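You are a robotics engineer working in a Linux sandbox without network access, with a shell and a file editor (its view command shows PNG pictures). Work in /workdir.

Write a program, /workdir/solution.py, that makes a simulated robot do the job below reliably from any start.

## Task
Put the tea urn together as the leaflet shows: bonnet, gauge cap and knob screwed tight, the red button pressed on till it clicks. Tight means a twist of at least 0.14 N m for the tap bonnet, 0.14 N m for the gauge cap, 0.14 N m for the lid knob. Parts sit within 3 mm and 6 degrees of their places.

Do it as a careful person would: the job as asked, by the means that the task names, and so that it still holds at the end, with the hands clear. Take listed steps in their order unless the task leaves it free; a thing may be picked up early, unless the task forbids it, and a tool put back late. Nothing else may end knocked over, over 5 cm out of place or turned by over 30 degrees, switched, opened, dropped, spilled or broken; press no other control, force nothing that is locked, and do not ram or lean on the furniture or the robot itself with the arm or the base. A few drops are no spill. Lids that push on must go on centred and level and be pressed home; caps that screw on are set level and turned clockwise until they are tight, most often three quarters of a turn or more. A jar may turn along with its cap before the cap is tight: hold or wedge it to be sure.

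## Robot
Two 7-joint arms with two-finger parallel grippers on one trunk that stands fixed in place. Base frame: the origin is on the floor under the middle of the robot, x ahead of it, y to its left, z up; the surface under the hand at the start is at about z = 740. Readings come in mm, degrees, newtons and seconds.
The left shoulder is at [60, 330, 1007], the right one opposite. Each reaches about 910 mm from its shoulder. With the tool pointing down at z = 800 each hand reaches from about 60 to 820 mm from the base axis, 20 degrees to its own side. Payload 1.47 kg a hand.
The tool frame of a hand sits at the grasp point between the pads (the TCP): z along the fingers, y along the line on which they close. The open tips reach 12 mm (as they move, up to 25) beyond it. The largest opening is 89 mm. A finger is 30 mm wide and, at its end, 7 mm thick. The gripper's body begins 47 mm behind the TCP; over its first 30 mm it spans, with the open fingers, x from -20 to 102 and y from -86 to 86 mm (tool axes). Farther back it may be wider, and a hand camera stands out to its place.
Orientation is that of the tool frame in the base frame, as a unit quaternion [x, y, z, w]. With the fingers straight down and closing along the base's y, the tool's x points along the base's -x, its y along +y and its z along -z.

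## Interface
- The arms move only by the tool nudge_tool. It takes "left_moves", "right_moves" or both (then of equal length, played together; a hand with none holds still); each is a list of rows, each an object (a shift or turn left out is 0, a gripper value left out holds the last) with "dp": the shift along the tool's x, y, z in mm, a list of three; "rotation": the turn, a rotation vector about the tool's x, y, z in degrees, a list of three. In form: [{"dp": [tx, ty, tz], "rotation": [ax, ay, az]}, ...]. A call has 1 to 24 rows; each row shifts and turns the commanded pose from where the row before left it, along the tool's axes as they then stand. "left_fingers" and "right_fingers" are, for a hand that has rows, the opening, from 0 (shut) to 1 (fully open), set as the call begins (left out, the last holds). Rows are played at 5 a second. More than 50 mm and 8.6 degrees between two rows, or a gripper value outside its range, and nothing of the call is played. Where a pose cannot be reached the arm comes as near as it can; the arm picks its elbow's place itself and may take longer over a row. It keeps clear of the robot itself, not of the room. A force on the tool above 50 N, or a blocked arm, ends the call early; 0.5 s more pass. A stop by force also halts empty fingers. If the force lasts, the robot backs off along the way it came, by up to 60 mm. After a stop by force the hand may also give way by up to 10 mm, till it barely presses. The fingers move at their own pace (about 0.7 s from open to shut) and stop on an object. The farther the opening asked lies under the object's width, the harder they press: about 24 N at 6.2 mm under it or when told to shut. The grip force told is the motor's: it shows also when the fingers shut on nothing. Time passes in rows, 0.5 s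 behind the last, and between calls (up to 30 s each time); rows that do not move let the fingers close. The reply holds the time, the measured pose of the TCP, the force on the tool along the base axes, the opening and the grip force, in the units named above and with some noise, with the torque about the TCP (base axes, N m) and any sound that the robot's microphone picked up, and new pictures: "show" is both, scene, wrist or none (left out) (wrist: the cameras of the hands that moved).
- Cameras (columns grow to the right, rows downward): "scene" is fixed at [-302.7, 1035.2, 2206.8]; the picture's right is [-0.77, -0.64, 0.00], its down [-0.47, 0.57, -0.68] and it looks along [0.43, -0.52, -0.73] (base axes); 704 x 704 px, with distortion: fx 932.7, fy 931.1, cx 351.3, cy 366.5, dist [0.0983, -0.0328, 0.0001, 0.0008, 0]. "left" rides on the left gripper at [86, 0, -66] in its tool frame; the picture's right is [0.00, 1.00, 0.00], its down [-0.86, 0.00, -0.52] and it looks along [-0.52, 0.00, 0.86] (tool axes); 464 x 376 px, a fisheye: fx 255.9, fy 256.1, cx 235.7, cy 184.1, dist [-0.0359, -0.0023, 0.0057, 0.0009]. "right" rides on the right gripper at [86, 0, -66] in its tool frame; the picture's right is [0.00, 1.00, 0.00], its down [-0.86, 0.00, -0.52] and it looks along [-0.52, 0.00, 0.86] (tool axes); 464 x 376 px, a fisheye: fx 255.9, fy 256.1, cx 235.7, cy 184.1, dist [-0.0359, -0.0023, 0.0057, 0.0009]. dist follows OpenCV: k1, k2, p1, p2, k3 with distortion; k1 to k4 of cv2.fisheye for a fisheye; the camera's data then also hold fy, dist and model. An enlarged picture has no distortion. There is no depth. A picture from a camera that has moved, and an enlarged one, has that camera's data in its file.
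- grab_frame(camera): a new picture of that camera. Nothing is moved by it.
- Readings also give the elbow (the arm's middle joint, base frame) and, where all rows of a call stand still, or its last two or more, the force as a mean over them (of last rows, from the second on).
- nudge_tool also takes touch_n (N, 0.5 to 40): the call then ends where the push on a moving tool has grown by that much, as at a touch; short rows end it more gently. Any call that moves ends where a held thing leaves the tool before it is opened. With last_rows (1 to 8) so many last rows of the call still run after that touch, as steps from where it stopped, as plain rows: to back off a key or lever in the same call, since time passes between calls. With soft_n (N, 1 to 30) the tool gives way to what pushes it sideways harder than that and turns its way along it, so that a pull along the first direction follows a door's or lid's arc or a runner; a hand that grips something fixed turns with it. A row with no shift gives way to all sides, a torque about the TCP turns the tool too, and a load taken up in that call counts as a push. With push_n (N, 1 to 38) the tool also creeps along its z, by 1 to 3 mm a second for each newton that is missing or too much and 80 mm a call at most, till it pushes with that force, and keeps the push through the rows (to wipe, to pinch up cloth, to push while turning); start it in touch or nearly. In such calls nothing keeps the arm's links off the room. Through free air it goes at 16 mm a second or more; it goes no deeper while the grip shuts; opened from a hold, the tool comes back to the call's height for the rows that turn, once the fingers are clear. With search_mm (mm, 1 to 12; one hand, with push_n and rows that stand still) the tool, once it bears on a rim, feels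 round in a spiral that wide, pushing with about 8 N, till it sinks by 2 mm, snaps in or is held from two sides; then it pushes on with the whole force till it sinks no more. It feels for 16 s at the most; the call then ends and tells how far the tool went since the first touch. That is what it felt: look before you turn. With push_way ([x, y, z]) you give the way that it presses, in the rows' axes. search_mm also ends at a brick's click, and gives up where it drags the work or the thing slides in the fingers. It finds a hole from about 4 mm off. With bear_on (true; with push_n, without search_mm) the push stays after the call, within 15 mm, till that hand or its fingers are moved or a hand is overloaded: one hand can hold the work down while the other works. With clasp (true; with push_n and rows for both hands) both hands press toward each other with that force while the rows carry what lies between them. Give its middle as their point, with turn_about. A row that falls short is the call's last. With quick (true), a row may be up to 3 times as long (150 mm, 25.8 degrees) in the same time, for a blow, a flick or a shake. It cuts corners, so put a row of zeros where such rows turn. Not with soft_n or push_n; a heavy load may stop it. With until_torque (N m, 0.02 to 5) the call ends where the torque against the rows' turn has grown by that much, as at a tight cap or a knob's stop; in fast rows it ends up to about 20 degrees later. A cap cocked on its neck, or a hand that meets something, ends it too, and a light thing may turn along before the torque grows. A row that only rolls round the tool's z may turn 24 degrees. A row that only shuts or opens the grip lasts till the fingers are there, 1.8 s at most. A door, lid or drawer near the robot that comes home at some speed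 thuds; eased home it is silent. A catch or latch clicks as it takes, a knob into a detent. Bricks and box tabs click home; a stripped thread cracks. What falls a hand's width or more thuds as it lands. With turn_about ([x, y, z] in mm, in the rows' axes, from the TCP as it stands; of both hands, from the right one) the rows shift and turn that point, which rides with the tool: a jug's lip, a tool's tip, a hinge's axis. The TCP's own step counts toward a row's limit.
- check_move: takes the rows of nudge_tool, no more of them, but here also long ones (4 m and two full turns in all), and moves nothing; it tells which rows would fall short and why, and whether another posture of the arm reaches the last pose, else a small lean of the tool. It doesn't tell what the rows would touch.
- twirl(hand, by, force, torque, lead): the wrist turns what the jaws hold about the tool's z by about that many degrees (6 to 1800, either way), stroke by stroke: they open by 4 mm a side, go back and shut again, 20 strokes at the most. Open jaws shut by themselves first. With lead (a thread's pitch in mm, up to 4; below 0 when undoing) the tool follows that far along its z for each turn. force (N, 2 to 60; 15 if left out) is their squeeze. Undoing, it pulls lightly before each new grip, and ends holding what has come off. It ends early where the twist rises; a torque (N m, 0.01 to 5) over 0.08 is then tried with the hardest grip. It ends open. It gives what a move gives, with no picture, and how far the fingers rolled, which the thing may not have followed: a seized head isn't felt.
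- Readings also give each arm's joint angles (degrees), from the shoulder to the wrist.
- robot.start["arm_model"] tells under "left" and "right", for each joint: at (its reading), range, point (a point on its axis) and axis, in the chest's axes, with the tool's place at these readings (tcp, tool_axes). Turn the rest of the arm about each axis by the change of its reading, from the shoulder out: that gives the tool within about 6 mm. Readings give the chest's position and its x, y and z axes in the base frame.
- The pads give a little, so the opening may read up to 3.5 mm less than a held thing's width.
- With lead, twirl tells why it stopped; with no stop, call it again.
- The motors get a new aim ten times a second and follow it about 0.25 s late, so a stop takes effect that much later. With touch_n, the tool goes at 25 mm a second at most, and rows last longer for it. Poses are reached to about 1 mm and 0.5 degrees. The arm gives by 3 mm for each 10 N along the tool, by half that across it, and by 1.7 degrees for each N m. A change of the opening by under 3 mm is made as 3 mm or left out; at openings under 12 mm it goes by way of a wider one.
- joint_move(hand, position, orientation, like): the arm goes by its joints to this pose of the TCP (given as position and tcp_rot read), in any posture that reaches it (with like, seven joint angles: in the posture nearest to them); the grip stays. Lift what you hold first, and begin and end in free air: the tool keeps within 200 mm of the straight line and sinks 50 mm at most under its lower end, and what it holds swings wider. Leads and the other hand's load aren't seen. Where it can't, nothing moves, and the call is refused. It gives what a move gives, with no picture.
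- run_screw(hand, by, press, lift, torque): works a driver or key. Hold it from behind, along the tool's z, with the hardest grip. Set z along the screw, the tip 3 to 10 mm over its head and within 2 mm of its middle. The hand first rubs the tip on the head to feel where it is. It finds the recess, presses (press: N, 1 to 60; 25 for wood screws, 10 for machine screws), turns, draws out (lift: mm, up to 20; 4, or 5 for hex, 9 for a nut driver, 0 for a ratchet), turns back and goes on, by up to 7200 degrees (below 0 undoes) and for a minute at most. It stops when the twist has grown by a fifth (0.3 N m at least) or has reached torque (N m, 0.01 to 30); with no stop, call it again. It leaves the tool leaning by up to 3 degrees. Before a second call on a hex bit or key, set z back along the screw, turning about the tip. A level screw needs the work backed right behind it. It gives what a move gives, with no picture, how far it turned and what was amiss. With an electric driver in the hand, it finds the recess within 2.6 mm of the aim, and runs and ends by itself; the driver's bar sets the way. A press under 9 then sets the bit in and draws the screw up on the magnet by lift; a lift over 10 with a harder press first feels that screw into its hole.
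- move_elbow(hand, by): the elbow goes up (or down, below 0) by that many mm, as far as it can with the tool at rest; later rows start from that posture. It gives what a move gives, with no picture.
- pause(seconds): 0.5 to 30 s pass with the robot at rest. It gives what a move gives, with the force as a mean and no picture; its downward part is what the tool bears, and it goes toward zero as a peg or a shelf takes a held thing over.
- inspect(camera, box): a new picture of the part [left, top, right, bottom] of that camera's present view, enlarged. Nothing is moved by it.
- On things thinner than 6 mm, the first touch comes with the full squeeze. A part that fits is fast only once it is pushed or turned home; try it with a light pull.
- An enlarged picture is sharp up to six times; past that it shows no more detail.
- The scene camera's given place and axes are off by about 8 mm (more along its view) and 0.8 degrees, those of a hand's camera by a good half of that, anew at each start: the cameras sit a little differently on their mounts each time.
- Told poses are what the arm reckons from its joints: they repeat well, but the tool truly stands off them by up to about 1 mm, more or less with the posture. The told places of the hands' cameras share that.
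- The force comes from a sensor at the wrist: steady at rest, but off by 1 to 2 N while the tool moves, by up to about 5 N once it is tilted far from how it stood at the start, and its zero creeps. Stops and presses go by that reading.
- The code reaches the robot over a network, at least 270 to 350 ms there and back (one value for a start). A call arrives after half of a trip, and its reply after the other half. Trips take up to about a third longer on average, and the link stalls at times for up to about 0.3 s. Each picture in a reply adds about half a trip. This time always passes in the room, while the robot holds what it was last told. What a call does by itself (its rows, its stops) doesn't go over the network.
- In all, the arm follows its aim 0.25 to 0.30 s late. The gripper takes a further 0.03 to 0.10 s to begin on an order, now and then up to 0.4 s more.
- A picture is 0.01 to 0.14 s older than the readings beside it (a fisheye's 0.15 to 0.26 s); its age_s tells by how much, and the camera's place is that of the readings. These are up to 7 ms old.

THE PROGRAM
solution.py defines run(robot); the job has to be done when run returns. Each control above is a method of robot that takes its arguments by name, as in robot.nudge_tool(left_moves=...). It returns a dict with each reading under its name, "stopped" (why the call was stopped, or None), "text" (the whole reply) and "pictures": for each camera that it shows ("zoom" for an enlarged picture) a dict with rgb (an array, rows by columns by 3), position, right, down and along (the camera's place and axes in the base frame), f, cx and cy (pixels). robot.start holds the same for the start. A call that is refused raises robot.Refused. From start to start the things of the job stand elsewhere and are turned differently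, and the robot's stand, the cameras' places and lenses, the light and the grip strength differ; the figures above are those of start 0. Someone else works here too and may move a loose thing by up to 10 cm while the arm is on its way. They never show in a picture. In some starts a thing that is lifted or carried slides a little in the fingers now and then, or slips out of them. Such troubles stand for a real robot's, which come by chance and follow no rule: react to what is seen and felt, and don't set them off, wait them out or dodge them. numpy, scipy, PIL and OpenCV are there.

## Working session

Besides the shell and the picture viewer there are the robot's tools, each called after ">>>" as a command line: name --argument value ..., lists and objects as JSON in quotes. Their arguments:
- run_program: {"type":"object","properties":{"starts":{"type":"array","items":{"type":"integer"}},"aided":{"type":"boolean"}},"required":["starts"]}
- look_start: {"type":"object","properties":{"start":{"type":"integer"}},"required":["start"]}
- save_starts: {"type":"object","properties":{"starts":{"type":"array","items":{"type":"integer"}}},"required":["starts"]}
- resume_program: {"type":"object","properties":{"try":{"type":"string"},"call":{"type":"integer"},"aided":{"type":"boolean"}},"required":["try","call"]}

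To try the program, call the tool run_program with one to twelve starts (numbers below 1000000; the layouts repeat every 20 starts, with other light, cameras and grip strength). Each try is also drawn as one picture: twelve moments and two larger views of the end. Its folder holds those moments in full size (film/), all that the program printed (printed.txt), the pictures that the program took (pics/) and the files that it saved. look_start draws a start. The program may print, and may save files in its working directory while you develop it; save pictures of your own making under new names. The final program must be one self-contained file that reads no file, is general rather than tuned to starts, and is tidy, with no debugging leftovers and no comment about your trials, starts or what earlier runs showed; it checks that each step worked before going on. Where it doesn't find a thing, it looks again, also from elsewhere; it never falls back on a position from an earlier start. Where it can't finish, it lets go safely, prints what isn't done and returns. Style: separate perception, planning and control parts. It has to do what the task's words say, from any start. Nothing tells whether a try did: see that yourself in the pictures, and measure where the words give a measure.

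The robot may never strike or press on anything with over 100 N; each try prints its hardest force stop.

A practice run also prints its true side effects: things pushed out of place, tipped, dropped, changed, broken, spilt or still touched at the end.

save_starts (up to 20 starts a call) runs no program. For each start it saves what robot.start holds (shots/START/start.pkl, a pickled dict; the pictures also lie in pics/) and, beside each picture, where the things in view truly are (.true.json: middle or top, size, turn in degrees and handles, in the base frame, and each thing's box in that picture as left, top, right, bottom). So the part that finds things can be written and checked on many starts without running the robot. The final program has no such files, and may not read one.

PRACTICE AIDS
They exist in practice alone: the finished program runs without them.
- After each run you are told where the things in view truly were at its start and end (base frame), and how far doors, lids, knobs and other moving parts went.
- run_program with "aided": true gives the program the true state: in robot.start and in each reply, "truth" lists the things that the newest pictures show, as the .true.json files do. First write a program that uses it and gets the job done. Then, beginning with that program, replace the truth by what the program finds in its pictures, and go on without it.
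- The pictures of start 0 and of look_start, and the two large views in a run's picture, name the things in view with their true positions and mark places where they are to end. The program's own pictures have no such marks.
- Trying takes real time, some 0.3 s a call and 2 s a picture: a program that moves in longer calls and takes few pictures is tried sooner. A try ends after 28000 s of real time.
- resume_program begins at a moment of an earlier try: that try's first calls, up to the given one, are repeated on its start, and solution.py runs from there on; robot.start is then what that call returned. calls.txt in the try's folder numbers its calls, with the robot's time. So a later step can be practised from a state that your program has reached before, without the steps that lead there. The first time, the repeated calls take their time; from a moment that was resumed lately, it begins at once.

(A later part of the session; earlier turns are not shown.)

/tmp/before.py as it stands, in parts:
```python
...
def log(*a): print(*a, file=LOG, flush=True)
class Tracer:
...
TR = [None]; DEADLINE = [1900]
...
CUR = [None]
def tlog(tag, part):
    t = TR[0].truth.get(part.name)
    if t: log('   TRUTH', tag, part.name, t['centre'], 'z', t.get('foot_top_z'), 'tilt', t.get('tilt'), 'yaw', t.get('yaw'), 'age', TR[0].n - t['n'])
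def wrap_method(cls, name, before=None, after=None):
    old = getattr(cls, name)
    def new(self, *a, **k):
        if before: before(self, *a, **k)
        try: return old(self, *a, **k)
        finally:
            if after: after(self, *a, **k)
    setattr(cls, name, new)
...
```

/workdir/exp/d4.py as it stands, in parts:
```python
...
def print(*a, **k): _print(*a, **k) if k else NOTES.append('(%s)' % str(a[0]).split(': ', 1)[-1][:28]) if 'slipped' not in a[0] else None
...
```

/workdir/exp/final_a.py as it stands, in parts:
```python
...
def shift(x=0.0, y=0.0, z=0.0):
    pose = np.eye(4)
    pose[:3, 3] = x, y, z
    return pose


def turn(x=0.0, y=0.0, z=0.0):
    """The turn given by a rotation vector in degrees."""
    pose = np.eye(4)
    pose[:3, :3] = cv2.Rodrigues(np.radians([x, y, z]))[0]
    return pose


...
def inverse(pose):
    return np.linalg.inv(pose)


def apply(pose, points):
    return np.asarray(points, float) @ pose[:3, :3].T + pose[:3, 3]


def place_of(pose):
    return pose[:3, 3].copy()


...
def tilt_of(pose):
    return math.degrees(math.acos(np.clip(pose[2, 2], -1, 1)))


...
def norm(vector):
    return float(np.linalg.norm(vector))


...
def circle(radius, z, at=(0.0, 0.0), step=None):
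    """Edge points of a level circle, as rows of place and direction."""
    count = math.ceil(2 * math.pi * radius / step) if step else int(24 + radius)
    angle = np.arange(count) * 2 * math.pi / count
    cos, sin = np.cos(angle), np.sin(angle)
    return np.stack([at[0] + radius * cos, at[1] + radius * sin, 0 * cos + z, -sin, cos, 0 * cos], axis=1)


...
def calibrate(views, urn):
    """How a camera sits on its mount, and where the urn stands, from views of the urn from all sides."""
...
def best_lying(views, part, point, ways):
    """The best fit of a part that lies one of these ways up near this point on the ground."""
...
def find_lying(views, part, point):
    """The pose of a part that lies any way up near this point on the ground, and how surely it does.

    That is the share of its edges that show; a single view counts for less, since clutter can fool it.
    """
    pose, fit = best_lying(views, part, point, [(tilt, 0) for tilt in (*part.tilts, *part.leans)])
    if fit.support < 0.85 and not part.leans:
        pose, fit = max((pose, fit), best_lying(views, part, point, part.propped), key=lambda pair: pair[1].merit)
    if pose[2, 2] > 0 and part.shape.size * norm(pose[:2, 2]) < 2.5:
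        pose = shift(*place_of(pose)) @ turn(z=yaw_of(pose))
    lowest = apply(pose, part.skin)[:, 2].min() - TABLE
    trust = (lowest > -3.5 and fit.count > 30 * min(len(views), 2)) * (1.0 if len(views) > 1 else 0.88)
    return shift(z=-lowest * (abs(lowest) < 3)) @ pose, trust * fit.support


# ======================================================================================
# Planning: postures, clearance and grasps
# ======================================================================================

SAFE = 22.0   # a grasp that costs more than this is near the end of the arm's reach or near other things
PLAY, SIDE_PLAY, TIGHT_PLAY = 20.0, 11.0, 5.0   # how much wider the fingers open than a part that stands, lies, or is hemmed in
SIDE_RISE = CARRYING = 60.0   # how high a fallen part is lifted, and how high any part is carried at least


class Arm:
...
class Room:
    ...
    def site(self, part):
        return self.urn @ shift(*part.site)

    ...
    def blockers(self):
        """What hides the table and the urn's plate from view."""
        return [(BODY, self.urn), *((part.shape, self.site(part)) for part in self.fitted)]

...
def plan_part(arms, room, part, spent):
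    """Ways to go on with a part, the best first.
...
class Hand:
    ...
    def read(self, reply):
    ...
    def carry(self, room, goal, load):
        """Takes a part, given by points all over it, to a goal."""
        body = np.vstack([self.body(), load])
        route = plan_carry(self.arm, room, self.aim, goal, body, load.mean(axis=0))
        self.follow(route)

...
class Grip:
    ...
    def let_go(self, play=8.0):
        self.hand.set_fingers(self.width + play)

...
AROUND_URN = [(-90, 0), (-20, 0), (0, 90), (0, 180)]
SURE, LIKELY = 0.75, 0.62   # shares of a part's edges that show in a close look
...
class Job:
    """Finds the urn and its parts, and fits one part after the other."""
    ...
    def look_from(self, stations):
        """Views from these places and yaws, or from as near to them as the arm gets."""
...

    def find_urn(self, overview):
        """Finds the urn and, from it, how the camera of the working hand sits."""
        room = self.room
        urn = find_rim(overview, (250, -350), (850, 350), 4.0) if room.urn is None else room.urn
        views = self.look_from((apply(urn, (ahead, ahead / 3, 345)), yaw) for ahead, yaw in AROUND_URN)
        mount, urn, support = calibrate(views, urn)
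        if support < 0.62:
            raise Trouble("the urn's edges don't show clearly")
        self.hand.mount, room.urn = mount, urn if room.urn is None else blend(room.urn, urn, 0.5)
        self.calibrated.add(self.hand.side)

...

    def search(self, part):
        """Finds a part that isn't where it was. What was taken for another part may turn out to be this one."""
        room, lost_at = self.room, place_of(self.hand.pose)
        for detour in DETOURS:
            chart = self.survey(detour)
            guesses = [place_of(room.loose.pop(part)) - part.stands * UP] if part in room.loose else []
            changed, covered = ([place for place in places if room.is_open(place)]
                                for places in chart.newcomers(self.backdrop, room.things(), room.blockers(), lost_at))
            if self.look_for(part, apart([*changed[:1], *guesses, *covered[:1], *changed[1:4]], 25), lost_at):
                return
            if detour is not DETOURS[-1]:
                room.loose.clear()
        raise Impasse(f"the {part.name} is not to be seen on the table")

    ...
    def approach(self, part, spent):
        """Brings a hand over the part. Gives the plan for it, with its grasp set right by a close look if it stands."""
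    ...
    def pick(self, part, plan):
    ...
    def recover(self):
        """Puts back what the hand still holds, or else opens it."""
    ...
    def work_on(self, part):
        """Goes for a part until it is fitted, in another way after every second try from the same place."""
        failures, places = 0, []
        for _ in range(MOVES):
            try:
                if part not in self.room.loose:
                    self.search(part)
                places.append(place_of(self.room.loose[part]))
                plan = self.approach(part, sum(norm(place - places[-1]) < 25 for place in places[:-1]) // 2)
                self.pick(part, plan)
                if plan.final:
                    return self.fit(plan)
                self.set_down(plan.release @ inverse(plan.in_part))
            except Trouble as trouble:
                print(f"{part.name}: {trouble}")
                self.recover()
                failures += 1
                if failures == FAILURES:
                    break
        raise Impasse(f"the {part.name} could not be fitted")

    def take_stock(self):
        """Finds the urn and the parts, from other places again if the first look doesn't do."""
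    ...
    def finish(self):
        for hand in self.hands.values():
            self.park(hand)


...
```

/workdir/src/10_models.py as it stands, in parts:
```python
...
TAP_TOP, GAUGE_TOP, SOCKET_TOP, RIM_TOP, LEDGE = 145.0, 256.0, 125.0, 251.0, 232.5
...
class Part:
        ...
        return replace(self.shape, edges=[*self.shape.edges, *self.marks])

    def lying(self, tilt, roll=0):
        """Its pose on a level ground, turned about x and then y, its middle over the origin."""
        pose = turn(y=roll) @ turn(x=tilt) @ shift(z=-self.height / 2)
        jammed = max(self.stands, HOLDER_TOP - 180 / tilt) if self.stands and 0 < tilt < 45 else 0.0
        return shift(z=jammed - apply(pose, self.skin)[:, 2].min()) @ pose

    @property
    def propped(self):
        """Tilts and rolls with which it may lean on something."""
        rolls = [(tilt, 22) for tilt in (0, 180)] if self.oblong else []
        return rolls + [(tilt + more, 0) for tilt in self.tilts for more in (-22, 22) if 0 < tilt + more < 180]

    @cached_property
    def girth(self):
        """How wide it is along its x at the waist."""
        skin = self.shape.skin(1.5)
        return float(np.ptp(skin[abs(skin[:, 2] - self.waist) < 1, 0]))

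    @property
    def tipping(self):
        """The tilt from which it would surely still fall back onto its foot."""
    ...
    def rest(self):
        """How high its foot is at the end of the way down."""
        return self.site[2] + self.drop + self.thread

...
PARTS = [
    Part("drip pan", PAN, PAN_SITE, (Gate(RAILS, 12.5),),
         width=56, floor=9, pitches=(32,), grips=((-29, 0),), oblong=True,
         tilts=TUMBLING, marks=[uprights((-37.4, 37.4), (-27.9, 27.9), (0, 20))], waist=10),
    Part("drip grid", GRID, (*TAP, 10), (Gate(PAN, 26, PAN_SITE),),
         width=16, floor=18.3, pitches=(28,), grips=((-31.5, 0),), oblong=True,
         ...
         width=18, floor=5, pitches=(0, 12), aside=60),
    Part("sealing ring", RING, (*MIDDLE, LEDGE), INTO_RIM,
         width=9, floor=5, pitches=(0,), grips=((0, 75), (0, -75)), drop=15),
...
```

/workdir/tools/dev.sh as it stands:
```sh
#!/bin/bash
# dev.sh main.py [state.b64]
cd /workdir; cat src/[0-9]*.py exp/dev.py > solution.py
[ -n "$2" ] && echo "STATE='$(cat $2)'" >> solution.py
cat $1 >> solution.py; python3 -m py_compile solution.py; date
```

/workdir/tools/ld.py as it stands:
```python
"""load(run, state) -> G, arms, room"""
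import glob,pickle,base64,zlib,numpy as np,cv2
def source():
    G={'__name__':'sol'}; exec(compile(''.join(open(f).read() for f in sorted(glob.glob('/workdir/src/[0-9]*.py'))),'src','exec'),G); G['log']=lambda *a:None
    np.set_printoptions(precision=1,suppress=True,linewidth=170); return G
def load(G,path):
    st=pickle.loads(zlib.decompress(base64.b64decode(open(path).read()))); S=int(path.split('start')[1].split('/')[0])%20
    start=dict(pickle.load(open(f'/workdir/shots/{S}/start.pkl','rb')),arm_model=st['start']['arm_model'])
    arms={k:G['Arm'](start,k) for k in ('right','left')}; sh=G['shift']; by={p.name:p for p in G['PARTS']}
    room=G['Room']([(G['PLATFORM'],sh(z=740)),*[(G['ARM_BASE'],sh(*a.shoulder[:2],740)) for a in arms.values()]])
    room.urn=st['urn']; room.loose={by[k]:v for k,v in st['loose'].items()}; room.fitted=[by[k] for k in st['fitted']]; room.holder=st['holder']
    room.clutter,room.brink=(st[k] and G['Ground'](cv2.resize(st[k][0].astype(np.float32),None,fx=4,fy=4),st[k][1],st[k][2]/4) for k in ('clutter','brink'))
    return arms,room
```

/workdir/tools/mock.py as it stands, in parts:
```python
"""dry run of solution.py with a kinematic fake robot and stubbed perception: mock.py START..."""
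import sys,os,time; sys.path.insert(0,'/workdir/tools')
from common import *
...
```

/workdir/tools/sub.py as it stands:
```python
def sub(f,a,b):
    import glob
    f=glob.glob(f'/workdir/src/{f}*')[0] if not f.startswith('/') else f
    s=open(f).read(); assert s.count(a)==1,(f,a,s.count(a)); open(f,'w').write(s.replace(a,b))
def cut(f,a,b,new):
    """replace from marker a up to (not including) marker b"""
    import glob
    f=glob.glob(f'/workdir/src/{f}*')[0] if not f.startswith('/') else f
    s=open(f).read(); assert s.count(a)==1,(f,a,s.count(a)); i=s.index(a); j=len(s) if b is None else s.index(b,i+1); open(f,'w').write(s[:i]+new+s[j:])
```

```bash
cd /workdir; cat exp/dev.py | cut -c1-220; echo ------; cat exp/f1.py; echo -----; cat exp/f2.py
```

```text
# ---------------- development wrapper (never part of the final file) ----------------
import pickle, base64, time, os, traceback
np.set_printoptions(precision=2, suppress=True, linewidth=170)
LOG = open('log.txt', 'w')
def log(*a): print(*a, file=LOG, flush=True)
class Tracer:
    def __init__(s, robot, start=None, n=0):
        s.robot, s.Refused, s.n, s.truth, s.clock = robot, robot.Refused, n, {}, 0
        s.start = dict(robot.start)
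        if start:
            for k in ('arm_model', 'pictures'): s.start[k] = start[k]
            s.first = start
        else: s.first = robot.start
        s.note(robot.start)
    def note(s, r):
        t = r.get('truth') or []
        for x in (t['things'] if isinstance(t, dict) else t): s.truth[x['name']] = dict(x, n=s.n)
    def __getattr__(s, name):
        def f(**k):
            s.n += 1
            if getattr(s, 'clock', 0) > DEADLINE[0]: DEADLINE[0] = 1e9; raise RuntimeError('clock')
            try: r = getattr(s.robot, name)(**k)
            except s.robot.Refused as e:
                log('#%d' % s.n, name, 'REFUSED', e); raise
            s.note(r); s.clock = r.get('clock', getattr(s, 'clock', 0))
            side = k.get('hand') or k.get('camera') or ('left' if 'left_moves' in k else 'right' if 'right_moves' in k else getattr(s, 'side', 'left'))
            s.side = side if side != 'scene' else s.side
            if name in ('inspect', 'grab_frame', 'check_move'): log('#%d' % s.n, name, side, r['text'][:300] if name == 'check_move' else '')
            else:
                g = lambda q: np.array(r[side + '_' + q])
                o = {a: (np.round(b, 2).tolist() if not isinstance(b, (str, bool)) else b) for a, b in k.items() if not a.endswith('_moves') and a not in ('position', 'orientation', 'like', 'hand')}
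                snd = [x for x in r['text'].replace('\n', ' ').split('. ') if any(w in x.lower() for w in ('sound', 'click', 'thud', 'crack', 'microphone', 'felt', 'short'))]
                R = Rotation.from_quat(g('tcp_rot')).as_matrix()
                log('#%d %.0fs' % (s.n, r['clock']), name[:5], side[0], len(k.get(side + '_moves', [])), o or '', 'p', g('position'), 'yaw %.1f' % wrap(yaw_of(R) + 180), 'f', g('contact_force'), 'm', g('moment'), 'gap', 
                odd = [x for x in r['text'].split('\n') if not x.startswith(('left', 'right', 'chest', 'clock', 'stopped', 'stops so far'))]
                if odd: log('    TEXT', odd)
            return r
        return f
TR = [None]; DEADLINE = [1900]
def draw(view, shape, pose, tag):
    k = 1.5; im = cv2.resize(np.sqrt(view.rgb[:, :, ::-1] * 255.).astype(np.uint8), None, fx=k, fy=k)
    for u in view.project(apply(pose, view.edge_points(shape, pose)[:, :3])): cv2.circle(im, tuple((((u + .5) * k - .5) * 16).astype(int)), 14, (0, 0, 255), -1, 16, 4)
    cv2.imwrite('fit_%03d_%s.jpg' % (TR[0].n, tag), im)
_refine = refine; _count = [0]
def refine(views, shape, pose, spread, *a, **k):
    out, sup = _refine(views, shape, pose, spread, *a, **k); d = inverse(pose) @ out; _count[0] += 1
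    log('   fit', _count[0], 'at', place_of(out), 'd', place_of(d), rotation_of(d), 'sup %.2f' % sup)
    if len(views) <= 2:
        draw(views[0], shape, out, str(_count[0]))
        pickle.dump(([dict(v.__dict__, image=None, rgb=None, blockers=[p for _, p in v.blockers]) for v in views], pose, out, spread), open('fit_%03d_%d.pkl' % (TR[0].n, _count[0]), 'wb'))
    return out, sup
def snapshot(job, tag):
    named = lambda d: {p.name: v for p, v in d.items()}
    first = {'arm_model': TR[0].first['arm_model'], 'pictures': {k: dict(v, rgb=np.zeros((376, 464, 3), np.uint8)) for k, v in TR[0].first['pictures'].items() if k != 'scene'}}
    g = lambda q: q and (q.gaps[::4, ::4].clip(-120, 120).astype(np.int8), q.corner, 4 * q.step)
    st = dict(n=TR[0].n, start=first, urn=job.room.urn, loose=named(job.room.loose), fitted=[p.name for p in job.room.fitted], truth=TR[0].truth, side=job.hand.side,
              hands={k: (h.mount, h.camera) for k, h in job.hands.items()}, holder=job.room.holder, backdrop=job.backdrop and [(b[::2, ::2] * 20.).round().astype(np.int8) for b in job.backdrop], clutter=g(job.room.clutte
    import zlib; open('state_%03d_%s.b64' % (TR[0].n, tag.replace(' ', '_')), 'wb').write(base64.b64encode(zlib.compress(pickle.dumps(st))))
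    log('=== state', TR[0].n, tag, 'cpu %.0f' % time.process_time())
def restore(robot):
    import zlib; st = pickle.loads(zlib.decompress(base64.b64decode(STATE)))
    TR[0] = Tracer(robot, st['start'], st['n']); TR[0].truth = {**st['truth'], **TR[0].truth}
    job = Job(TR[0]); by = {p.name: p for p in PARTS}; room = job.room
    room.urn = st['urn']; room.loose = {by[k]: v for k, v in st['loose'].items()}; room.fitted = [by[k] for k in st['fitted']]
    room.clutter, room.brink = (st[k] and Ground(cv2.resize(st[k][0].astype(np.float32), None, fx=4, fy=4), st[k][1], st[k][2] / 4) for k in ('clutter', 'brink')); room.holder = st['holder']; job.backdrop = st['backdrop'
    if job.backdrop: job.backdrop[2] = job.backdrop[2] > 0.5
    job.calibrated = set(job.hands) if room.urn is not None else set(); job.hand = job.hands[st['side']]
    for k, h in job.hands.items(): h.mount, h.camera = st['hands'][k]
    return job
CUR = [None]
def tlog(tag, part):
    t = TR[0].truth.get(part.name)
    if t: log('   TRUTH', tag, part.name, t['centre'], 'z', t.get('foot_top_z'), 'tilt', t.get('tilt'), 'yaw', t.get('yaw'), 'age', TR[0].n - t['n'])
def wrap_method(cls, name, before=None, after=None):
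    old = getattr(cls, name)
    def new(self, *a, **k):
        if before: before(self, *a, **k)
        try: return old(self, *a, **k)
        finally:
            if after: after(self, *a, **k)
    setattr(cls, name, new)
def _begin(job, part):
    CUR[0] = part
    if job.room.urn is not None: snapshot(job, part.name)
wrap_method(Job, 'work_on', before=_begin)
wrap_method(Job, 'survey', after=lambda job, d: snapshot(job, 'surveyed'))
wrap_method(Job, 'examine', after=lambda job, part, place: tlog('examined', part))
wrap_method(Job, 'locate', after=lambda job, part: tlog('look', part))
wrap_method(Job, 'check', after=lambda job, part, m: tlog('end', part))
wrap_method(Job, 'line_up', after=lambda job: (tlog('hover', CUR[0]), log('   held', apply(job.grip.pose, (0, 0, CUR[0].height / 2)), 'tilt %.1f' % tilt_of(job.grip.pose))))
def true_pose(part):
    t = TR[0].truth[part.name]; return shift(*t['centre'][:2], 740 + part.stands) @ turn(z=t['yaw'] + 90)
def peek(job, point, half=60, tag=''):
    c = TR[0].first['pictures'].get('scene') or SCENE
    if c is None: return
    X = np.array([(np.array(point) - c['position']) @ np.array(c[k]) for k in ('right', 'down', 'along')]); u = X[:2] / X[2]; u = u * (1 + c['dist'][0] * (u @ u)) * c['f'] + [c['cx'], c['cy']]
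    h = half * c['f'] / X[2]; u = np.clip(u, h, 704 - h)
    TR[0].inspect(camera='scene', box=[float(a) for a in (*(u - h), *(u + h))])

SCENE = None
------

def run(robot):
    if 'STATE' in globals(): job = restore(robot)
    else: TR[0] = Tracer(robot); job = Job(TR[0]); job.take_stock()
    try:
        for part in PARTS:
            if part not in job.room.fitted: job.work_on(part)
    except Exception as e:
        log(traceback.format_exc()); print('STOP', repr(e)[:100])
    try: job.finish()
    except Exception: log(traceback.format_exc())
    snapshot(job, 'end'); print('fitted', len(job.room.fitted))
-----

def run(robot):
    job = restore(robot); done = 0
    try:
        for part in PARTS:
            if part not in job.room.fitted and done < COUNT: job.work_on(part); done += 1
    except Exception as e:
        log(traceback.format_exc()); print('STOP', repr(e)[:100])
    try: job.finish()
    except Exception: log(traceback.format_exc())
    snapshot(job, 'end'); print('fitted', len(job.room.fitted))
COUNT = 3; DEADLINE[0] = 1600
```

```bash
cd /workdir; cp -r src src_final_a; cat > /tmp/e3.py <<'EOF'
exec(open('/workdir/tools/sub.py').read())
sub('20','''    return shift(z=-lowest * (abs(lowest) < 3)) @ pose, trust * fit.support
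''','''    return shift(z=-lowest * (abs(lowest) < 3)) @ pose, trust * fit.support


def find_on_rim(views, part, urn):
    """The pose of a wide part that lies level on the urn's rim or has one side in, and the share of its edges that show."""
    points = apply(urn, [(0, 0, RIM_TOP), *circle(40, RIM_TOP, step=42)[:, :3]])
    fits = [best_lying(views, part, point, [(0, 0)]) for point in points]
    fits.append(best_lying(views, part, apply(urn, part.site), [(0, 0), (7, 0), (14, 0)]))
    pose, fit = max(fits, key=lambda pair: pair[1].merit)
    log('   onrim', part.name, place_of(inverse(urn) @ pose), 'middle', apply(pose, (0, 0, part.height / 2)), 'tilt %.1f sup %.2f n %d' % (tilt_of(pose), fit.support, fit.count))
    return pose, fit.support
''')
sub('50','''    def find_urn(self, overview):''','''    def look_round(self, urn):
        return self.look_from((apply(urn, (ahead, ahead / 3, 345)), yaw) for ahead, yaw in AROUND_URN)

    def find_urn(self, overview):''')
sub('50','''        views = self.look_from((apply(urn, (ahead, ahead / 3, 345)), yaw) for ahead, yaw in AROUND_URN)
        mount, urn, support = calibrate(views, urn)''','''        mount, urn, support = calibrate(self.look_round(urn), urn)''')
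sub('50','''    def search(self, part):
        """Finds a part that isn't where it was. What was taken for another part may turn out to be this one."""
        room, lost_at = self.room, place_of(self.hand.pose)
''','''    def look_on_urn(self, part):
        """Notes the part if it lies on the urn's mouth, as fitted if it has fallen into its place. Tells whether it did."""
        room, views = self.room, self.look_round(self.room.urn)
        for view in views:
            view.blockers += room.blockers()
        pose, support = find_on_rim(views, part, room.urn)
        if support < SURE:
            return False
        if norm(place_of(pose - room.site(part))) < 3 and tilt_of(pose) < 2:
            room.fitted.append(part)
        else:
            room.loose[part] = pose
        return True

    def search(self, part):
        """Finds a part that isn't where it was. What was taken for another part may turn out to be this one."""
        room, lost_at = self.room, place_of(self.hand.pose)
        if part.covers_mouth and norm((lost_at - place_of(room.urn))[:2]) < 170 and self.look_on_urn(part):
            return
''')
sub('50','''                    self.search(part)
                places''','''                    self.search(part)
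                if part in self.room.fitted:
                    return
                places''')
sub('10','''    @property
    def sign(self):''','''    @property
    def covers_mouth(self):
        """Whether it is too wide to fall into the urn."""
        return self.radius > 72

    @property
    def sign(self):''')
EOF
python3 /tmp/e3.py; cat > exp/m1.py <<'EOF'

def run(robot):
    TR[0] = Tracer(robot); job = Job(TR[0]); job.take_stock(); room = job.room
    rng = np.random.default_rng(int(abs(job.hands['left'].arm.shoulder[0] * 1e3 + room.urn[0, 3] * 1e3)))
    by = {p.name: p for p in PARTS}
    try:
        for part, offs in (by['sealing ring'], (0, 5, 9, 12, 20, 30)), (by['urn lid'], (0, 5, 10, 20, 35, 55)):
            CUR[0] = part
            plan = job.approach(part, 0)
            views = job.look_round(room.urn)
            for view in views: view.blockers += room.blockers()
            log('BARE'); find_on_rim(views, part, room.urn)
            try:
                plan = job.approach(part, 0); job.pick(part, plan)
                if plan.final:
                    d, a = rng.choice(offs), rng.uniform(0, 6.28)
                    job.hand.carry(room, shift(d * math.cos(a), d * math.sin(a), 285 - part.site[2]) @ plan.release, job.grip.load)
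                    job.grip.let_go(); job.grip = None; job.hand.rest(2); log('DROPPED', part.name, d, math.degrees(a)); print('dropped', part.name, d)
                else: job.recover()
            except Trouble as t:
                print('setup', t); job.recover()
            job.work_on(part)
    except Exception as e:
        log(traceback.format_exc()); print('STOP', repr(e)[:100])
    try: job.finish()
    except Exception: log(traceback.format_exc())
    print('fitted', len(job.room.fitted))
wrap_method(Job, 'look_on_urn', after=lambda job, part: tlog('onurn', part))
DEADLINE[0] = 620
EOF
bash tools/dev.sh exp/m1.py; cat > /tmp/k2.py <<'EOF'
import sys,time,glob; sys.path.insert(0,'/workdir/tools')
from ld import *
G=source(); globals().update(G)
by={p.name:p for p in PARTS}
for run in ('036_start101','036_start114','036_start107','036_start100'):
  for name in ('sealing ring','urn lid'):
    arms,room=load(G,glob.glob('/workdir/runs/%s/state_*%s.b64'%(run,name.replace(' ','_')))[0]); part=by[name]
    for d,a,tilt,z in ((11,-75,13,252),(11,100,13,252),(25,0,0,256),(30,180,0,256)) if name[0]=='s' else ((8,-90,6,268),(35,0,0,270.5),(55,180,0,270.5)):
        room.loose[part]=room.urn@turn(z=a)@shift(d,0,z)@turn(y=-tilt)@shift(z=-part.height/2)
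        t=time.time(); pl=plan_part(arms,room,part,0)
        print(run,name,d,a,'%.1fs'%(time.time()-t),[(p.side[0],p.final,round(p.risk)) for p in pl[:3]])
EOF
timeout 300 python3 /tmp/k2.py
```

```text
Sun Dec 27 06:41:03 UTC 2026
036_start101 sealing ring 11 -75 1.3s [('r', True, 6), ('r', True, 7), ('l', True, 7)]
036_start101 sealing ring 11 100 0.9s [('r', True, 5), ('r', True, 7)]
036_start101 sealing ring 25 0 1.4s [('r', True, 7), ('r', True, 8), ('l', True, 16)]
036_start101 sealing ring 30 180 1.2s [('r', True, 12), ('r', True, 12), ('l', True, 10)]
036_start101 urn lid 8 -90 0.9s [('r', True, 5)]
036_start101 urn lid 35 0 0.8s [('r', True, 9)]
036_start101 urn lid 55 180 0.8s [('r', True, 3), ('r', True, 5)]
036_start114 sealing ring 11 -75 0.9s [('l', True, 5), ('r', True, 6), ('r', True, 7)]
036_start114 sealing ring 11 100 0.9s [('l', True, 5), ('r', True, 5), ('l', True, 6)]
036_start114 sealing ring 25 0 1.0s [('l', True, 7), ('r', True, 7), ('l', True, 8)]
036_start114 sealing ring 30 180 0.9s [('l', True, 9), ('l', True, 11), ('r', True, 12)]
036_start114 urn lid 8 -90 0.7s [('l', True, 3), ('r', True, 4), ('l', True, 4)]
036_start114 urn lid 35 0 0.7s [('r', True, 5), ('l', True, 5)]
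036_start114 urn lid 55 180 0.7s [('l', True, 3), ('r', True, 3), ('r', True, 4)]
036_start107 sealing ring 11 -75 0.7s [('r', True, 5), ('r', True, 7), ('l', True, 5)]
036_start107 sealing ring 11 100 0.8s [('r', True, 5), ('r', True, 7), ('l', True, 5)]
036_start107 sealing ring 25 0 0.7s [('r', True, 7), ('r', True, 9), ('l', True, 7)]
036_start107 sealing ring 30 180 0.7s [('r', True, 5), ('r', True, 6), ('l', True, 5)]
036_start107 urn lid 8 -90 0.7s [('r', True, 2), ('r', True, 2), ('l', True, 2)]
036_start107 urn lid 35 0 0.7s [('r', True, 2), ('l', True, 3), ('r', True, 2)]
036_start107 urn lid 55 180 0.7s [('r', True, 3), ('l', True, 3), ('r', True, 3)]
036_start100 sealing ring 11 -75 1.0s [('l', True, 5), ('l', True, 6), ('r', True, 6)]
036_start100 sealing ring 11 100 1.0s [('l', True, 5), ('l', True, 6), ('r', True, 5)]
036_start100 sealing ring 25 0 1.0s [('l', True, 7), ('l', True, 8), ('r', True, 7)]
036_start100 sealing ring 30 180 0.9s [('l', True, 7), ('l', True, 8), ('r', True, 12)]
036_start100 urn lid 8 -90 0.8s [('l', True, 2), ('l', True, 4), ('r', True, 7)]
036_start100 urn lid 35 0 0.9s [('l', True, 5), ('l', True, 11), ('r', True, 12)]
036_start100 urn lid 55 180 0.8s [('l', True, 3), ('r', True, 5), ('l', True, 3)]
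```

>>> run_program --starts '[100,101,102,104,105,106,107,114]' --aided true

```text
start 100: the program ran to its end; ended at 463 s after 186 calls; force stops 0; side effects: none; picture: runs/039_start100/film.png
truly, at the start (base frame, mm): drip pan middle [683.0, 403.0, 750.0], turned 112.0 degrees; drip grid middle [343.0, 351.0, 753.0], turned -9.0 degrees; tap plunger middle [479.0, 464.0, 763.0], turned -73.0 degrees; tap spring middle [573.0, -245.0, 746.0], turned 177.0 degrees; gauge tube middle [693.0, -327.0, 822.0], turned -84.0 degrees; pump stem middle [431.0, 354.0, 801.0], turned -149.0 degrees; leaf basket middle [645.0, 268.0, 762.0], turned 28.0 degrees; white filter disc middle [344.0, 230.0, 756.0], turned 2.0 degrees; water spreader middle [485.0, 243.0, 748.0], turned -90.0 degrees; sealing ring middle [425.0, -421.0, 745.0], turned -96.0 degrees; urn lid middle [413.0, -193.0, 759.0], turned -15.0 degrees; tap bonnet middle [302.0, -5.0, 748.0], turned 59.0 degrees; red tap button middle [712.0, 115.0, 747.0], turned 51.0 degrees; gauge cap middle [747.0, -434.0, 754.0], turned -143.0 degrees; lid knob middle [603.0, -192.0, 751.0], turned -129.0 degrees; tea urn middle [510.0, 32.0, 868.0], turned -90.0 degrees
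truly, at the end (base frame, mm): drip pan middle [683.0, 403.0, 750.0], turned 112.0 degrees; drip grid middle [343.0, 351.0, 753.0], turned -9.0 degrees; tap plunger middle [479.0, 464.0, 763.0], turned -73.0 degrees; tap spring middle [573.0, -245.0, 746.0], turned 177.0 degrees; gauge tube middle [693.0, -327.0, 822.0], turned -84.0 degrees; pump stem middle [431.0, 354.0, 801.0], turned -149.0 degrees; leaf basket middle [645.0, 268.0, 762.0], turned 28.0 degrees; white filter disc middle [344.0, 230.0, 756.0], turned 2.0 degrees; water spreader middle [485.0, 243.0, 748.0], turned -90.0 degrees; sealing ring middle [560.0, 50.0, 978.0], turned -47.0 degrees; urn lid middle [560.0, 50.0, 1002.0], turned 21.0 degrees; tap bonnet middle [302.0, -5.0, 748.0], turned 59.0 degrees; red tap button middle [712.0, 115.0, 747.0], turned 51.0 degrees; gauge cap middle [747.0, -434.0, 754.0], turned -143.0 degrees; lid knob middle [603.0, -192.0, 751.0], turned -129.0 degrees; empty tier middle [485.0, -610.0, 765.0], turned -90.0 degrees
dropped sealing ring 5
dropped urn lid 10
fitted 2

start 101: the program ran to its end; ended at 449 s after 185 calls; force stops 0; side effects: none; picture: runs/039_start101/film.png
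truly, at the start (base frame, mm): drip pan middle [708.0, 409.0, 750.0], turned -175.0 degrees; drip grid middle [528.0, 411.0, 753.0], turned 29.0 degrees; tap plunger middle [419.0, 355.0, 763.0], turned -136.0 degrees; tap spring middle [695.0, -381.0, 746.0], turned 123.0 degrees; gauge tube middle [821.0, -487.0, 822.0], turned -72.0 degrees; pump stem middle [696.0, 209.0, 801.0], turned 16.0 degrees; leaf basket middle [578.0, 107.0, 762.0], turned 89.0 degrees; white filter disc middle [579.0, 292.0, 756.0], turned 165.0 degrees; water spreader middle [418.0, 168.0, 748.0], turned 88.0 degrees; sealing ring middle [461.0, -520.0, 745.0], turned 73.0 degrees; urn lid middle [504.0, -319.0, 759.0], turned -178.0 degrees; tap bonnet middle [629.0, -296.0, 748.0], turned 48.0 degrees; red tap button middle [362.0, -262.0, 747.0], turned 75.0 degrees; gauge cap middle [650.0, -536.0, 754.0], turned 151.0 degrees; lid knob middle [386.0, -201.0, 751.0], turned 89.0 degrees; tea urn middle [560.0, -68.0, 868.0], turned -90.0 degrees
truly, at the end (base frame, mm): drip pan middle [708.0, 409.0, 750.0], turned -175.0 degrees; drip grid middle [528.0, 411.0, 753.0], turned 29.0 degrees; tap plunger middle [419.0, 355.0, 763.0], turned -136.0 degrees; tap spring middle [695.0, -381.0, 746.0], turned 123.0 degrees; gauge tube middle [821.0, -487.0, 822.0], turned -72.0 degrees; pump stem middle [696.0, 209.0, 801.0], turned 16.0 degrees; leaf basket middle [578.0, 107.0, 762.0], turned 89.0 degrees; white filter disc middle [579.0, 292.0, 756.0], turned 165.0 degrees; water spreader middle [418.0, 168.0, 748.0], turned 88.0 degrees; sealing ring middle [610.0, -51.0, 978.0], turned 124.0 degrees; urn lid middle [610.0, -50.0, 1002.0], turned -163.0 degrees; tap bonnet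 middle [629.0, -296.0, 748.0], turned 48.0 degrees; red tap button middle [362.0, -262.0, 747.0], turned 75.0 degrees; gauge cap middle [650.0, -536.0, 754.0], turned 151.0 degrees; lid knob middle [386.0, -201.0, 751.0], turned 89.0 degrees
dropped sealing ring 0
dropped urn lid 55
fitted 2

start 102: the program ran to its end; ended at 499 s after 208 calls; force stops 0; side effects: none; picture: runs/039_start102/film.png
truly, at the start (base frame, mm): drip pan middle [607.0, 538.0, 750.0], turned 130.0 degrees; drip grid middle [403.0, 474.0, 753.0], turned -46.0 degrees; tap plunger middle [397.0, 183.0, 763.0], turned -159.0 degrees; tap spring middle [642.0, -375.0, 746.0], turned -115.0 degrees; gauge tube middle [598.0, -318.0, 822.0], turned -91.0 degrees; pump stem middle [680.0, 417.0, 801.0], turned -99.0 degrees; leaf basket middle [641.0, 238.0, 762.0], turned -178.0 degrees; white filter disc middle [560.0, 406.0, 756.0], turned -48.0 degrees; water spreader middle [502.0, 247.0, 748.0], turned -78.0 degrees; sealing ring middle [431.0, -402.0, 745.0], turned -30.0 degrees; urn lid middle [514.0, -180.0, 759.0], turned -83.0 degrees; tap bonnet middle [382.0, -213.0, 748.0], turned -21.0 degrees; red tap button middle [323.0, -167.0, 747.0], turned 167.0 degrees; gauge cap middle [708.0, -460.0, 754.0], turned -164.0 degrees; lid knob middle [643.0, -116.0, 751.0], turned -158.0 degrees; tea urn middle [510.0, 32.0, 868.0], turned -90.0 degrees
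truly, at the end (base frame, mm): drip pan middle [607.0, 538.0, 750.0], turned 130.0 degrees; drip grid middle [403.0, 474.0, 753.0], turned -46.0 degrees; tap spring middle [642.0, -375.0, 746.0], turned -115.0 degrees; gauge tube middle [598.0, -318.0, 822.0], turned -91.0 degrees; pump stem middle [680.0, 417.0, 801.0], turned -99.0 degrees; leaf basket middle [641.0, 238.0, 762.0], turned -178.0 degrees; white filter disc middle [560.0, 406.0, 756.0], turned -48.0 degrees; water spreader middle [502.0, 247.0, 748.0], turned -78.0 degrees; sealing ring middle [559.0, 49.0, 978.0], turned -40.0 degrees; urn lid middle [560.0, 50.0, 1002.0], turned -45.0 degrees; tap bonnet middle [382.0, -213.0, 748.0], turned -21.0 degrees; red tap button middle [323.0, -167.0, 747.0], turned 167.0 degrees; gauge cap middle [708.0, -460.0, 754.0], turned -164.0 degrees; lid knob middle [643.0, -116.0, 751.0], turned -158.0 degrees; empty tier middle [485.0, -610.0, 765.0], turned -90.0 degrees
dropped sealing ring 30
dropped urn lid 5
fitted 2

start 104: the program ran to its end; ended at 482 s after 202 calls; force stops 0; side effects: none; picture: runs/039_start104/film.png
truly, at the start (base frame, mm): drip pan middle [535.0, 420.0, 750.0], turned -94.0 degrees; drip grid middle [535.0, 511.0, 753.0], turned -51.0 degrees; tap plunger middle [245.0, 148.0, 763.0], turned -160.0 degrees; tap spring middle [508.0, -418.0, 746.0], turned 137.0 degrees; gauge tube middle [564.0, -474.0, 822.0], turned -94.0 degrees; pump stem middle [606.0, 285.0, 801.0], turned 154.0 degrees; leaf basket middle [525.0, 175.0, 762.0], turned -90.0 degrees; white filter disc middle [390.0, 423.0, 756.0], turned 134.0 degrees; water spreader middle [337.0, 193.0, 748.0], turned -82.0 degrees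; sealing ring middle [335.0, -485.0, 745.0], turned -96.0 degrees; urn lid middle [420.0, -282.0, 759.0], turned -93.0 degrees; tap bonnet middle [246.0, -288.0, 748.0], turned -18.0 degrees; red tap button middle [542.0, -295.0, 747.0], turned 149.0 degrees; gauge cap middle [667.0, -303.0, 754.0], turned -156.0 degrees; lid knob middle [591.0, -177.0, 751.0], turned -97.0 degrees; tea urn middle [410.0, -18.0, 868.0], turned -90.0 degrees
truly, at the end (base frame, mm): drip pan middle [535.0, 420.0, 750.0], turned -94.0 degrees; drip grid middle [535.0, 511.0, 753.0], turned -51.0 degrees; tap plunger middle [245.0, 148.0, 763.0], turned -160.0 degrees; tap spring middle [508.0, -418.0, 746.0], turned 137.0 degrees; gauge tube middle [564.0, -474.0, 822.0], turned -94.0 degrees; pump stem middle [606.0, 285.0, 801.0], turned 154.0 degrees; leaf basket middle [525.0, 175.0, 762.0], turned -90.0 degrees; white filter disc middle [390.0, 423.0, 756.0], turned 134.0 degrees; water spreader middle [337.0, 193.0, 748.0], turned -82.0 degrees; sealing ring middle [460.0, 1.0, 978.0], turned -17.0 degrees; urn lid middle [460.0, -1.0, 1002.0], turned -49.0 degrees; tap bonnet middle [246.0, -288.0, 748.0], turned -18.0 degrees; red tap button middle [542.0, -295.0, 747.0], turned 149.0 degrees; gauge cap middle [667.0, -303.0, 754.0], turned -156.0 degrees; lid knob middle [591.0, -177.0, 751.0], turned -97.0 degrees; empty tier middle [385.0, -660.0, 765.0], turned -90.0 degrees
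dropped sealing ring 12
dropped urn lid 5
fitted 2

start 105: the program ran to its end; ended at 490 s after 206 calls; force stops 0; side effects: none; picture: runs/039_start105/film.png
truly, at the start (base frame, mm): drip pan middle [553.0, 449.0, 750.0], turned -17.0 degrees; drip grid middle [448.0, 489.0, 753.0], turned -117.0 degrees; tap plunger middle [602.0, 306.0, 763.0], turned 150.0 degrees; tap spring middle [241.0, -64.0, 746.0], turned 102.0 degrees; gauge tube middle [556.0, -339.0, 822.0], turned -117.0 degrees; pump stem middle [439.0, 375.0, 801.0], turned -138.0 degrees; leaf basket middle [533.0, 212.0, 762.0], turned -95.0 degrees; white filter disc middle [295.0, 397.0, 756.0], turned 35.0 degrees; water spreader middle [372.0, 218.0, 748.0], turned -85.0 degrees; sealing ring middle [294.0, -419.0, 745.0], turned 92.0 degrees; urn lid middle [353.0, -211.0, 759.0], turned -68.0 degrees; tap bonnet middle [722.0, -72.0, 748.0], turned 29.0 degrees; red tap button middle [607.0, 106.0, 747.0], turned -15.0 degrees; gauge cap middle [479.0, -371.0, 754.0], turned -128.0 degrees; lid knob middle [428.0, -429.0, 751.0], turned 5.0 degrees; tea urn middle [410.0, 32.0, 868.0], turned -90.0 degrees
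truly, at the end (base frame, mm): drip pan middle [553.0, 449.0, 750.0], turned -17.0 degrees; drip grid middle [448.0, 489.0, 753.0], turned -117.0 degrees; tap plunger middle [602.0, 306.0, 763.0], turned 150.0 degrees; tap spring middle [241.0, -64.0, 746.0], turned 102.0 degrees; gauge tube middle [556.0, -339.0, 822.0], turned -117.0 degrees; pump stem middle [439.0, 375.0, 801.0], turned -138.0 degrees; leaf basket middle [533.0, 212.0, 762.0], turned -95.0 degrees; white filter disc middle [295.0, 397.0, 756.0], turned 35.0 degrees; water spreader middle [372.0, 218.0, 748.0], turned -85.0 degrees; sealing ring middle [460.0, 51.0, 978.0], turned 157.0 degrees; urn lid middle [459.0, 50.0, 1002.0], turned -52.0 degrees; tap bonnet middle [722.0, -72.0, 748.0], turned 29.0 degrees; red tap button middle [607.0, 106.0, 747.0], turned -15.0 degrees; gauge cap middle [479.0, -371.0, 754.0], turned -128.0 degrees; lid knob middle [428.0, -429.0, 751.0], turned 5.0 degrees; empty tier middle [385.0, -610.0, 765.0], turned -90.0 degrees
dropped sealing ring 30
dropped urn lid 0
fitted 2

start 106: the program ran to its end; ended at 447 s after 183 calls; force stops 0; side effects: none; picture: runs/039_start106/film.png
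truly, at the start (base frame, mm): drip pan middle [561.0, 425.0, 750.0], turned 25.0 degrees; drip grid middle [448.0, 396.0, 753.0], turned -86.0 degrees; tap plunger middle [497.0, 225.0, 763.0], turned 141.0 degrees; tap spring middle [629.0, -70.0, 746.0], turned 115.0 degrees; gauge tube middle [718.0, -414.0, 822.0], turned -66.0 degrees; pump stem middle [590.0, 277.0, 801.0], turned -35.0 degrees; leaf basket middle [572.0, 119.0, 762.0], turned -88.0 degrees; white filter disc middle [352.0, 276.0, 756.0], turned -63.0 degrees; water spreader middle [421.0, 129.0, 748.0], turned -91.0 degrees; sealing ring middle [452.0, -497.0, 745.0], turned 90.0 degrees; urn lid middle [458.0, -306.0, 759.0], turned -79.0 degrees; tap bonnet middle [284.0, -169.0, 748.0], turned 143.0 degrees; red tap button middle [614.0, -373.0, 747.0], turned 162.0 degrees; gauge cap middle [325.0, -345.0, 754.0], turned 176.0 degrees; lid knob middle [630.0, -500.0, 751.0], turned 107.0 degrees; tea urn middle [460.0, -68.0, 868.0], turned -90.0 degrees
truly, at the end (base frame, mm): drip pan middle [561.0, 425.0, 750.0], turned 25.0 degrees; drip grid middle [448.0, 396.0, 753.0], turned -86.0 degrees; tap plunger middle [497.0, 225.0, 763.0], turned 141.0 degrees; tap spring middle [629.0, -70.0, 746.0], turned 115.0 degrees; gauge tube middle [718.0, -414.0, 822.0], turned -66.0 degrees; pump stem middle [590.0, 277.0, 801.0], turned -35.0 degrees; leaf basket middle [572.0, 119.0, 762.0], turned -88.0 degrees; white filter disc middle [352.0, 276.0, 756.0], turned -63.0 degrees; water spreader middle [421.0, 129.0, 748.0], turned -91.0 degrees; sealing ring middle [511.0, -51.0, 978.0], turned 141.0 degrees; urn lid middle [509.0, -50.0, 1002.0], turned -33.0 degrees; tap bonnet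 middle [284.0, -169.0, 748.0], turned 143.0 degrees; red tap button middle [614.0, -373.0, 747.0], turned 162.0 degrees; gauge cap middle [325.0, -345.0, 754.0], turned 176.0 degrees; lid knob middle [630.0, -500.0, 751.0], turned 107.0 degrees; empty tier middle [435.0, -710.0, 765.0], turned -90.0 degrees
dropped sealing ring 0
dropped urn lid 5
fitted 2

start 107: the program ran to its end; ended at 472 s after 199 calls; force stops 0; side effects: none; picture: runs/039_start107/film.png
truly, at the start (base frame, mm): drip pan middle [315.0, 408.0, 750.0], turned 162.0 degrees; drip grid middle [313.0, 253.0, 753.0], turned -5.0 degrees; tap plunger middle [228.0, 104.0, 763.0], turned -159.0 degrees; tap spring middle [201.0, -162.0, 746.0], turned 90.0 degrees; gauge tube middle [673.0, -446.0, 822.0], turned -84.0 degrees; pump stem middle [544.0, 324.0, 801.0], turned -176.0 degrees; leaf basket middle [671.0, -103.0, 762.0], turned -13.0 degrees; white filter disc middle [417.0, 321.0, 756.0], turned -90.0 degrees; water spreader middle [456.0, 132.0, 748.0], turned 23.0 degrees; sealing ring middle [325.0, -507.0, 745.0], turned 169.0 degrees; urn lid middle [340.0, -290.0, 759.0], turned -98.0 degrees; tap bonnet middle [286.0, 80.0, 748.0], turned 136.0 degrees; red tap button middle [588.0, -230.0, 747.0], turned -7.0 degrees; gauge cap middle [541.0, -209.0, 754.0], turned -114.0 degrees; lid knob middle [550.0, -321.0, 751.0], turned 72.0 degrees; tea urn middle [410.0, -68.0, 868.0], turned -90.0 degrees
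truly, at the end (base frame, mm): drip pan middle [315.0, 408.0, 750.0], turned 162.0 degrees; drip grid middle [313.0, 253.0, 753.0], turned -5.0 degrees; tap plunger middle [228.0, 104.0, 763.0], turned -159.0 degrees; tap spring middle [201.0, -162.0, 746.0], turned 90.0 degrees; gauge tube middle [673.0, -446.0, 822.0], turned -84.0 degrees; pump stem middle [544.0, 324.0, 801.0], turned -176.0 degrees; leaf basket middle [671.0, -103.0, 762.0], turned -13.0 degrees; white filter disc middle [417.0, 321.0, 756.0], turned -90.0 degrees; water spreader middle [456.0, 132.0, 748.0], turned 23.0 degrees; sealing ring middle [459.0, -49.0, 978.0], turned -84.0 degrees; urn lid middle [460.0, -50.0, 1002.0], turned -62.0 degrees; tap bonnet middle [286.0, 80.0, 748.0], turned 136.0 degrees; red tap button middle [588.0, -230.0, 747.0], turned -7.0 degrees; gauge cap middle [541.0, -209.0, 754.0], turned -114.0 degrees; lid knob middle [550.0, -321.0, 751.0], turned 72.0 degrees; empty tier middle [385.0, -710.0, 765.0], turned -90.0 degrees
dropped sealing ring 20
dropped urn lid 10
fitted 2

start 114: the program ran to its end; ended at 556 s after 224 calls; force stops 0; side effects: none; picture: runs/039_start114/film.png
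truly, at the start (base frame, mm): drip pan middle [569.0, 410.0, 750.0], turned 174.0 degrees; drip grid middle [373.0, 493.0, 753.0], turned 110.0 degrees; tap plunger middle [343.0, 103.0, 763.0], turned -20.0 degrees; tap spring middle [721.0, 103.0, 746.0], turned 145.0 degrees; gauge tube middle [601.0, -442.0, 822.0], turned -92.0 degrees; pump stem middle [370.0, 201.0, 801.0], turned 162.0 degrees; leaf basket middle [650.0, 249.0, 762.0], turned -70.0 degrees; white filter disc middle [398.0, 322.0, 756.0], turned 103.0 degrees; water spreader middle [488.0, 183.0, 748.0], turned -96.0 degrees; sealing ring middle [430.0, -482.0, 745.0], turned 92.0 degrees; urn lid middle [580.0, -253.0, 759.0], turned -88.0 degrees; tap bonnet middle [339.0, 10.0, 748.0], turned 80.0 degrees; red tap button middle [710.0, -460.0, 747.0], turned 27.0 degrees; gauge cap middle [769.0, -106.0, 754.0], turned 75.0 degrees; lid knob middle [744.0, 25.0, 751.0], turned -85.0 degrees; tea urn middle [510.0, -18.0, 868.0], turned -90.0 degrees
truly, at the end (base frame, mm): drip pan middle [569.0, 410.0, 750.0], turned 174.0 degrees; drip grid middle [373.0, 493.0, 753.0], turned 110.0 degrees; tap plunger middle [343.0, 103.0, 763.0], turned -20.0 degrees; tap spring middle [721.0, 103.0, 746.0], turned 145.0 degrees; gauge tube middle [601.0, -442.0, 822.0], turned -92.0 degrees; pump stem middle [370.0, 201.0, 801.0], turned 162.0 degrees; leaf basket middle [650.0, 249.0, 762.0], turned -70.0 degrees; white filter disc middle [398.0, 322.0, 756.0], turned 103.0 degrees; water spreader middle [488.0, 183.0, 748.0], turned -96.0 degrees; sealing ring middle [559.0, 1.0, 978.0], turned 158.0 degrees; urn lid middle [560.0, 0.0, 1002.0], turned -76.0 degrees; tap bonnet middle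 [339.0, 10.0, 748.0], turned 80.0 degrees; red tap button middle [710.0, -460.0, 747.0], turned 27.0 degrees; gauge cap middle [769.0, -106.0, 754.0], turned 75.0 degrees; lid knob middle [744.0, 25.0, 751.0], turned -85.0 degrees; empty tier middle [485.0, -660.0, 765.0], turned -90.0 degrees
dropped sealing ring 20
dropped urn lid 5
urn lid: it slipped out of the fingers
fitted 2
```

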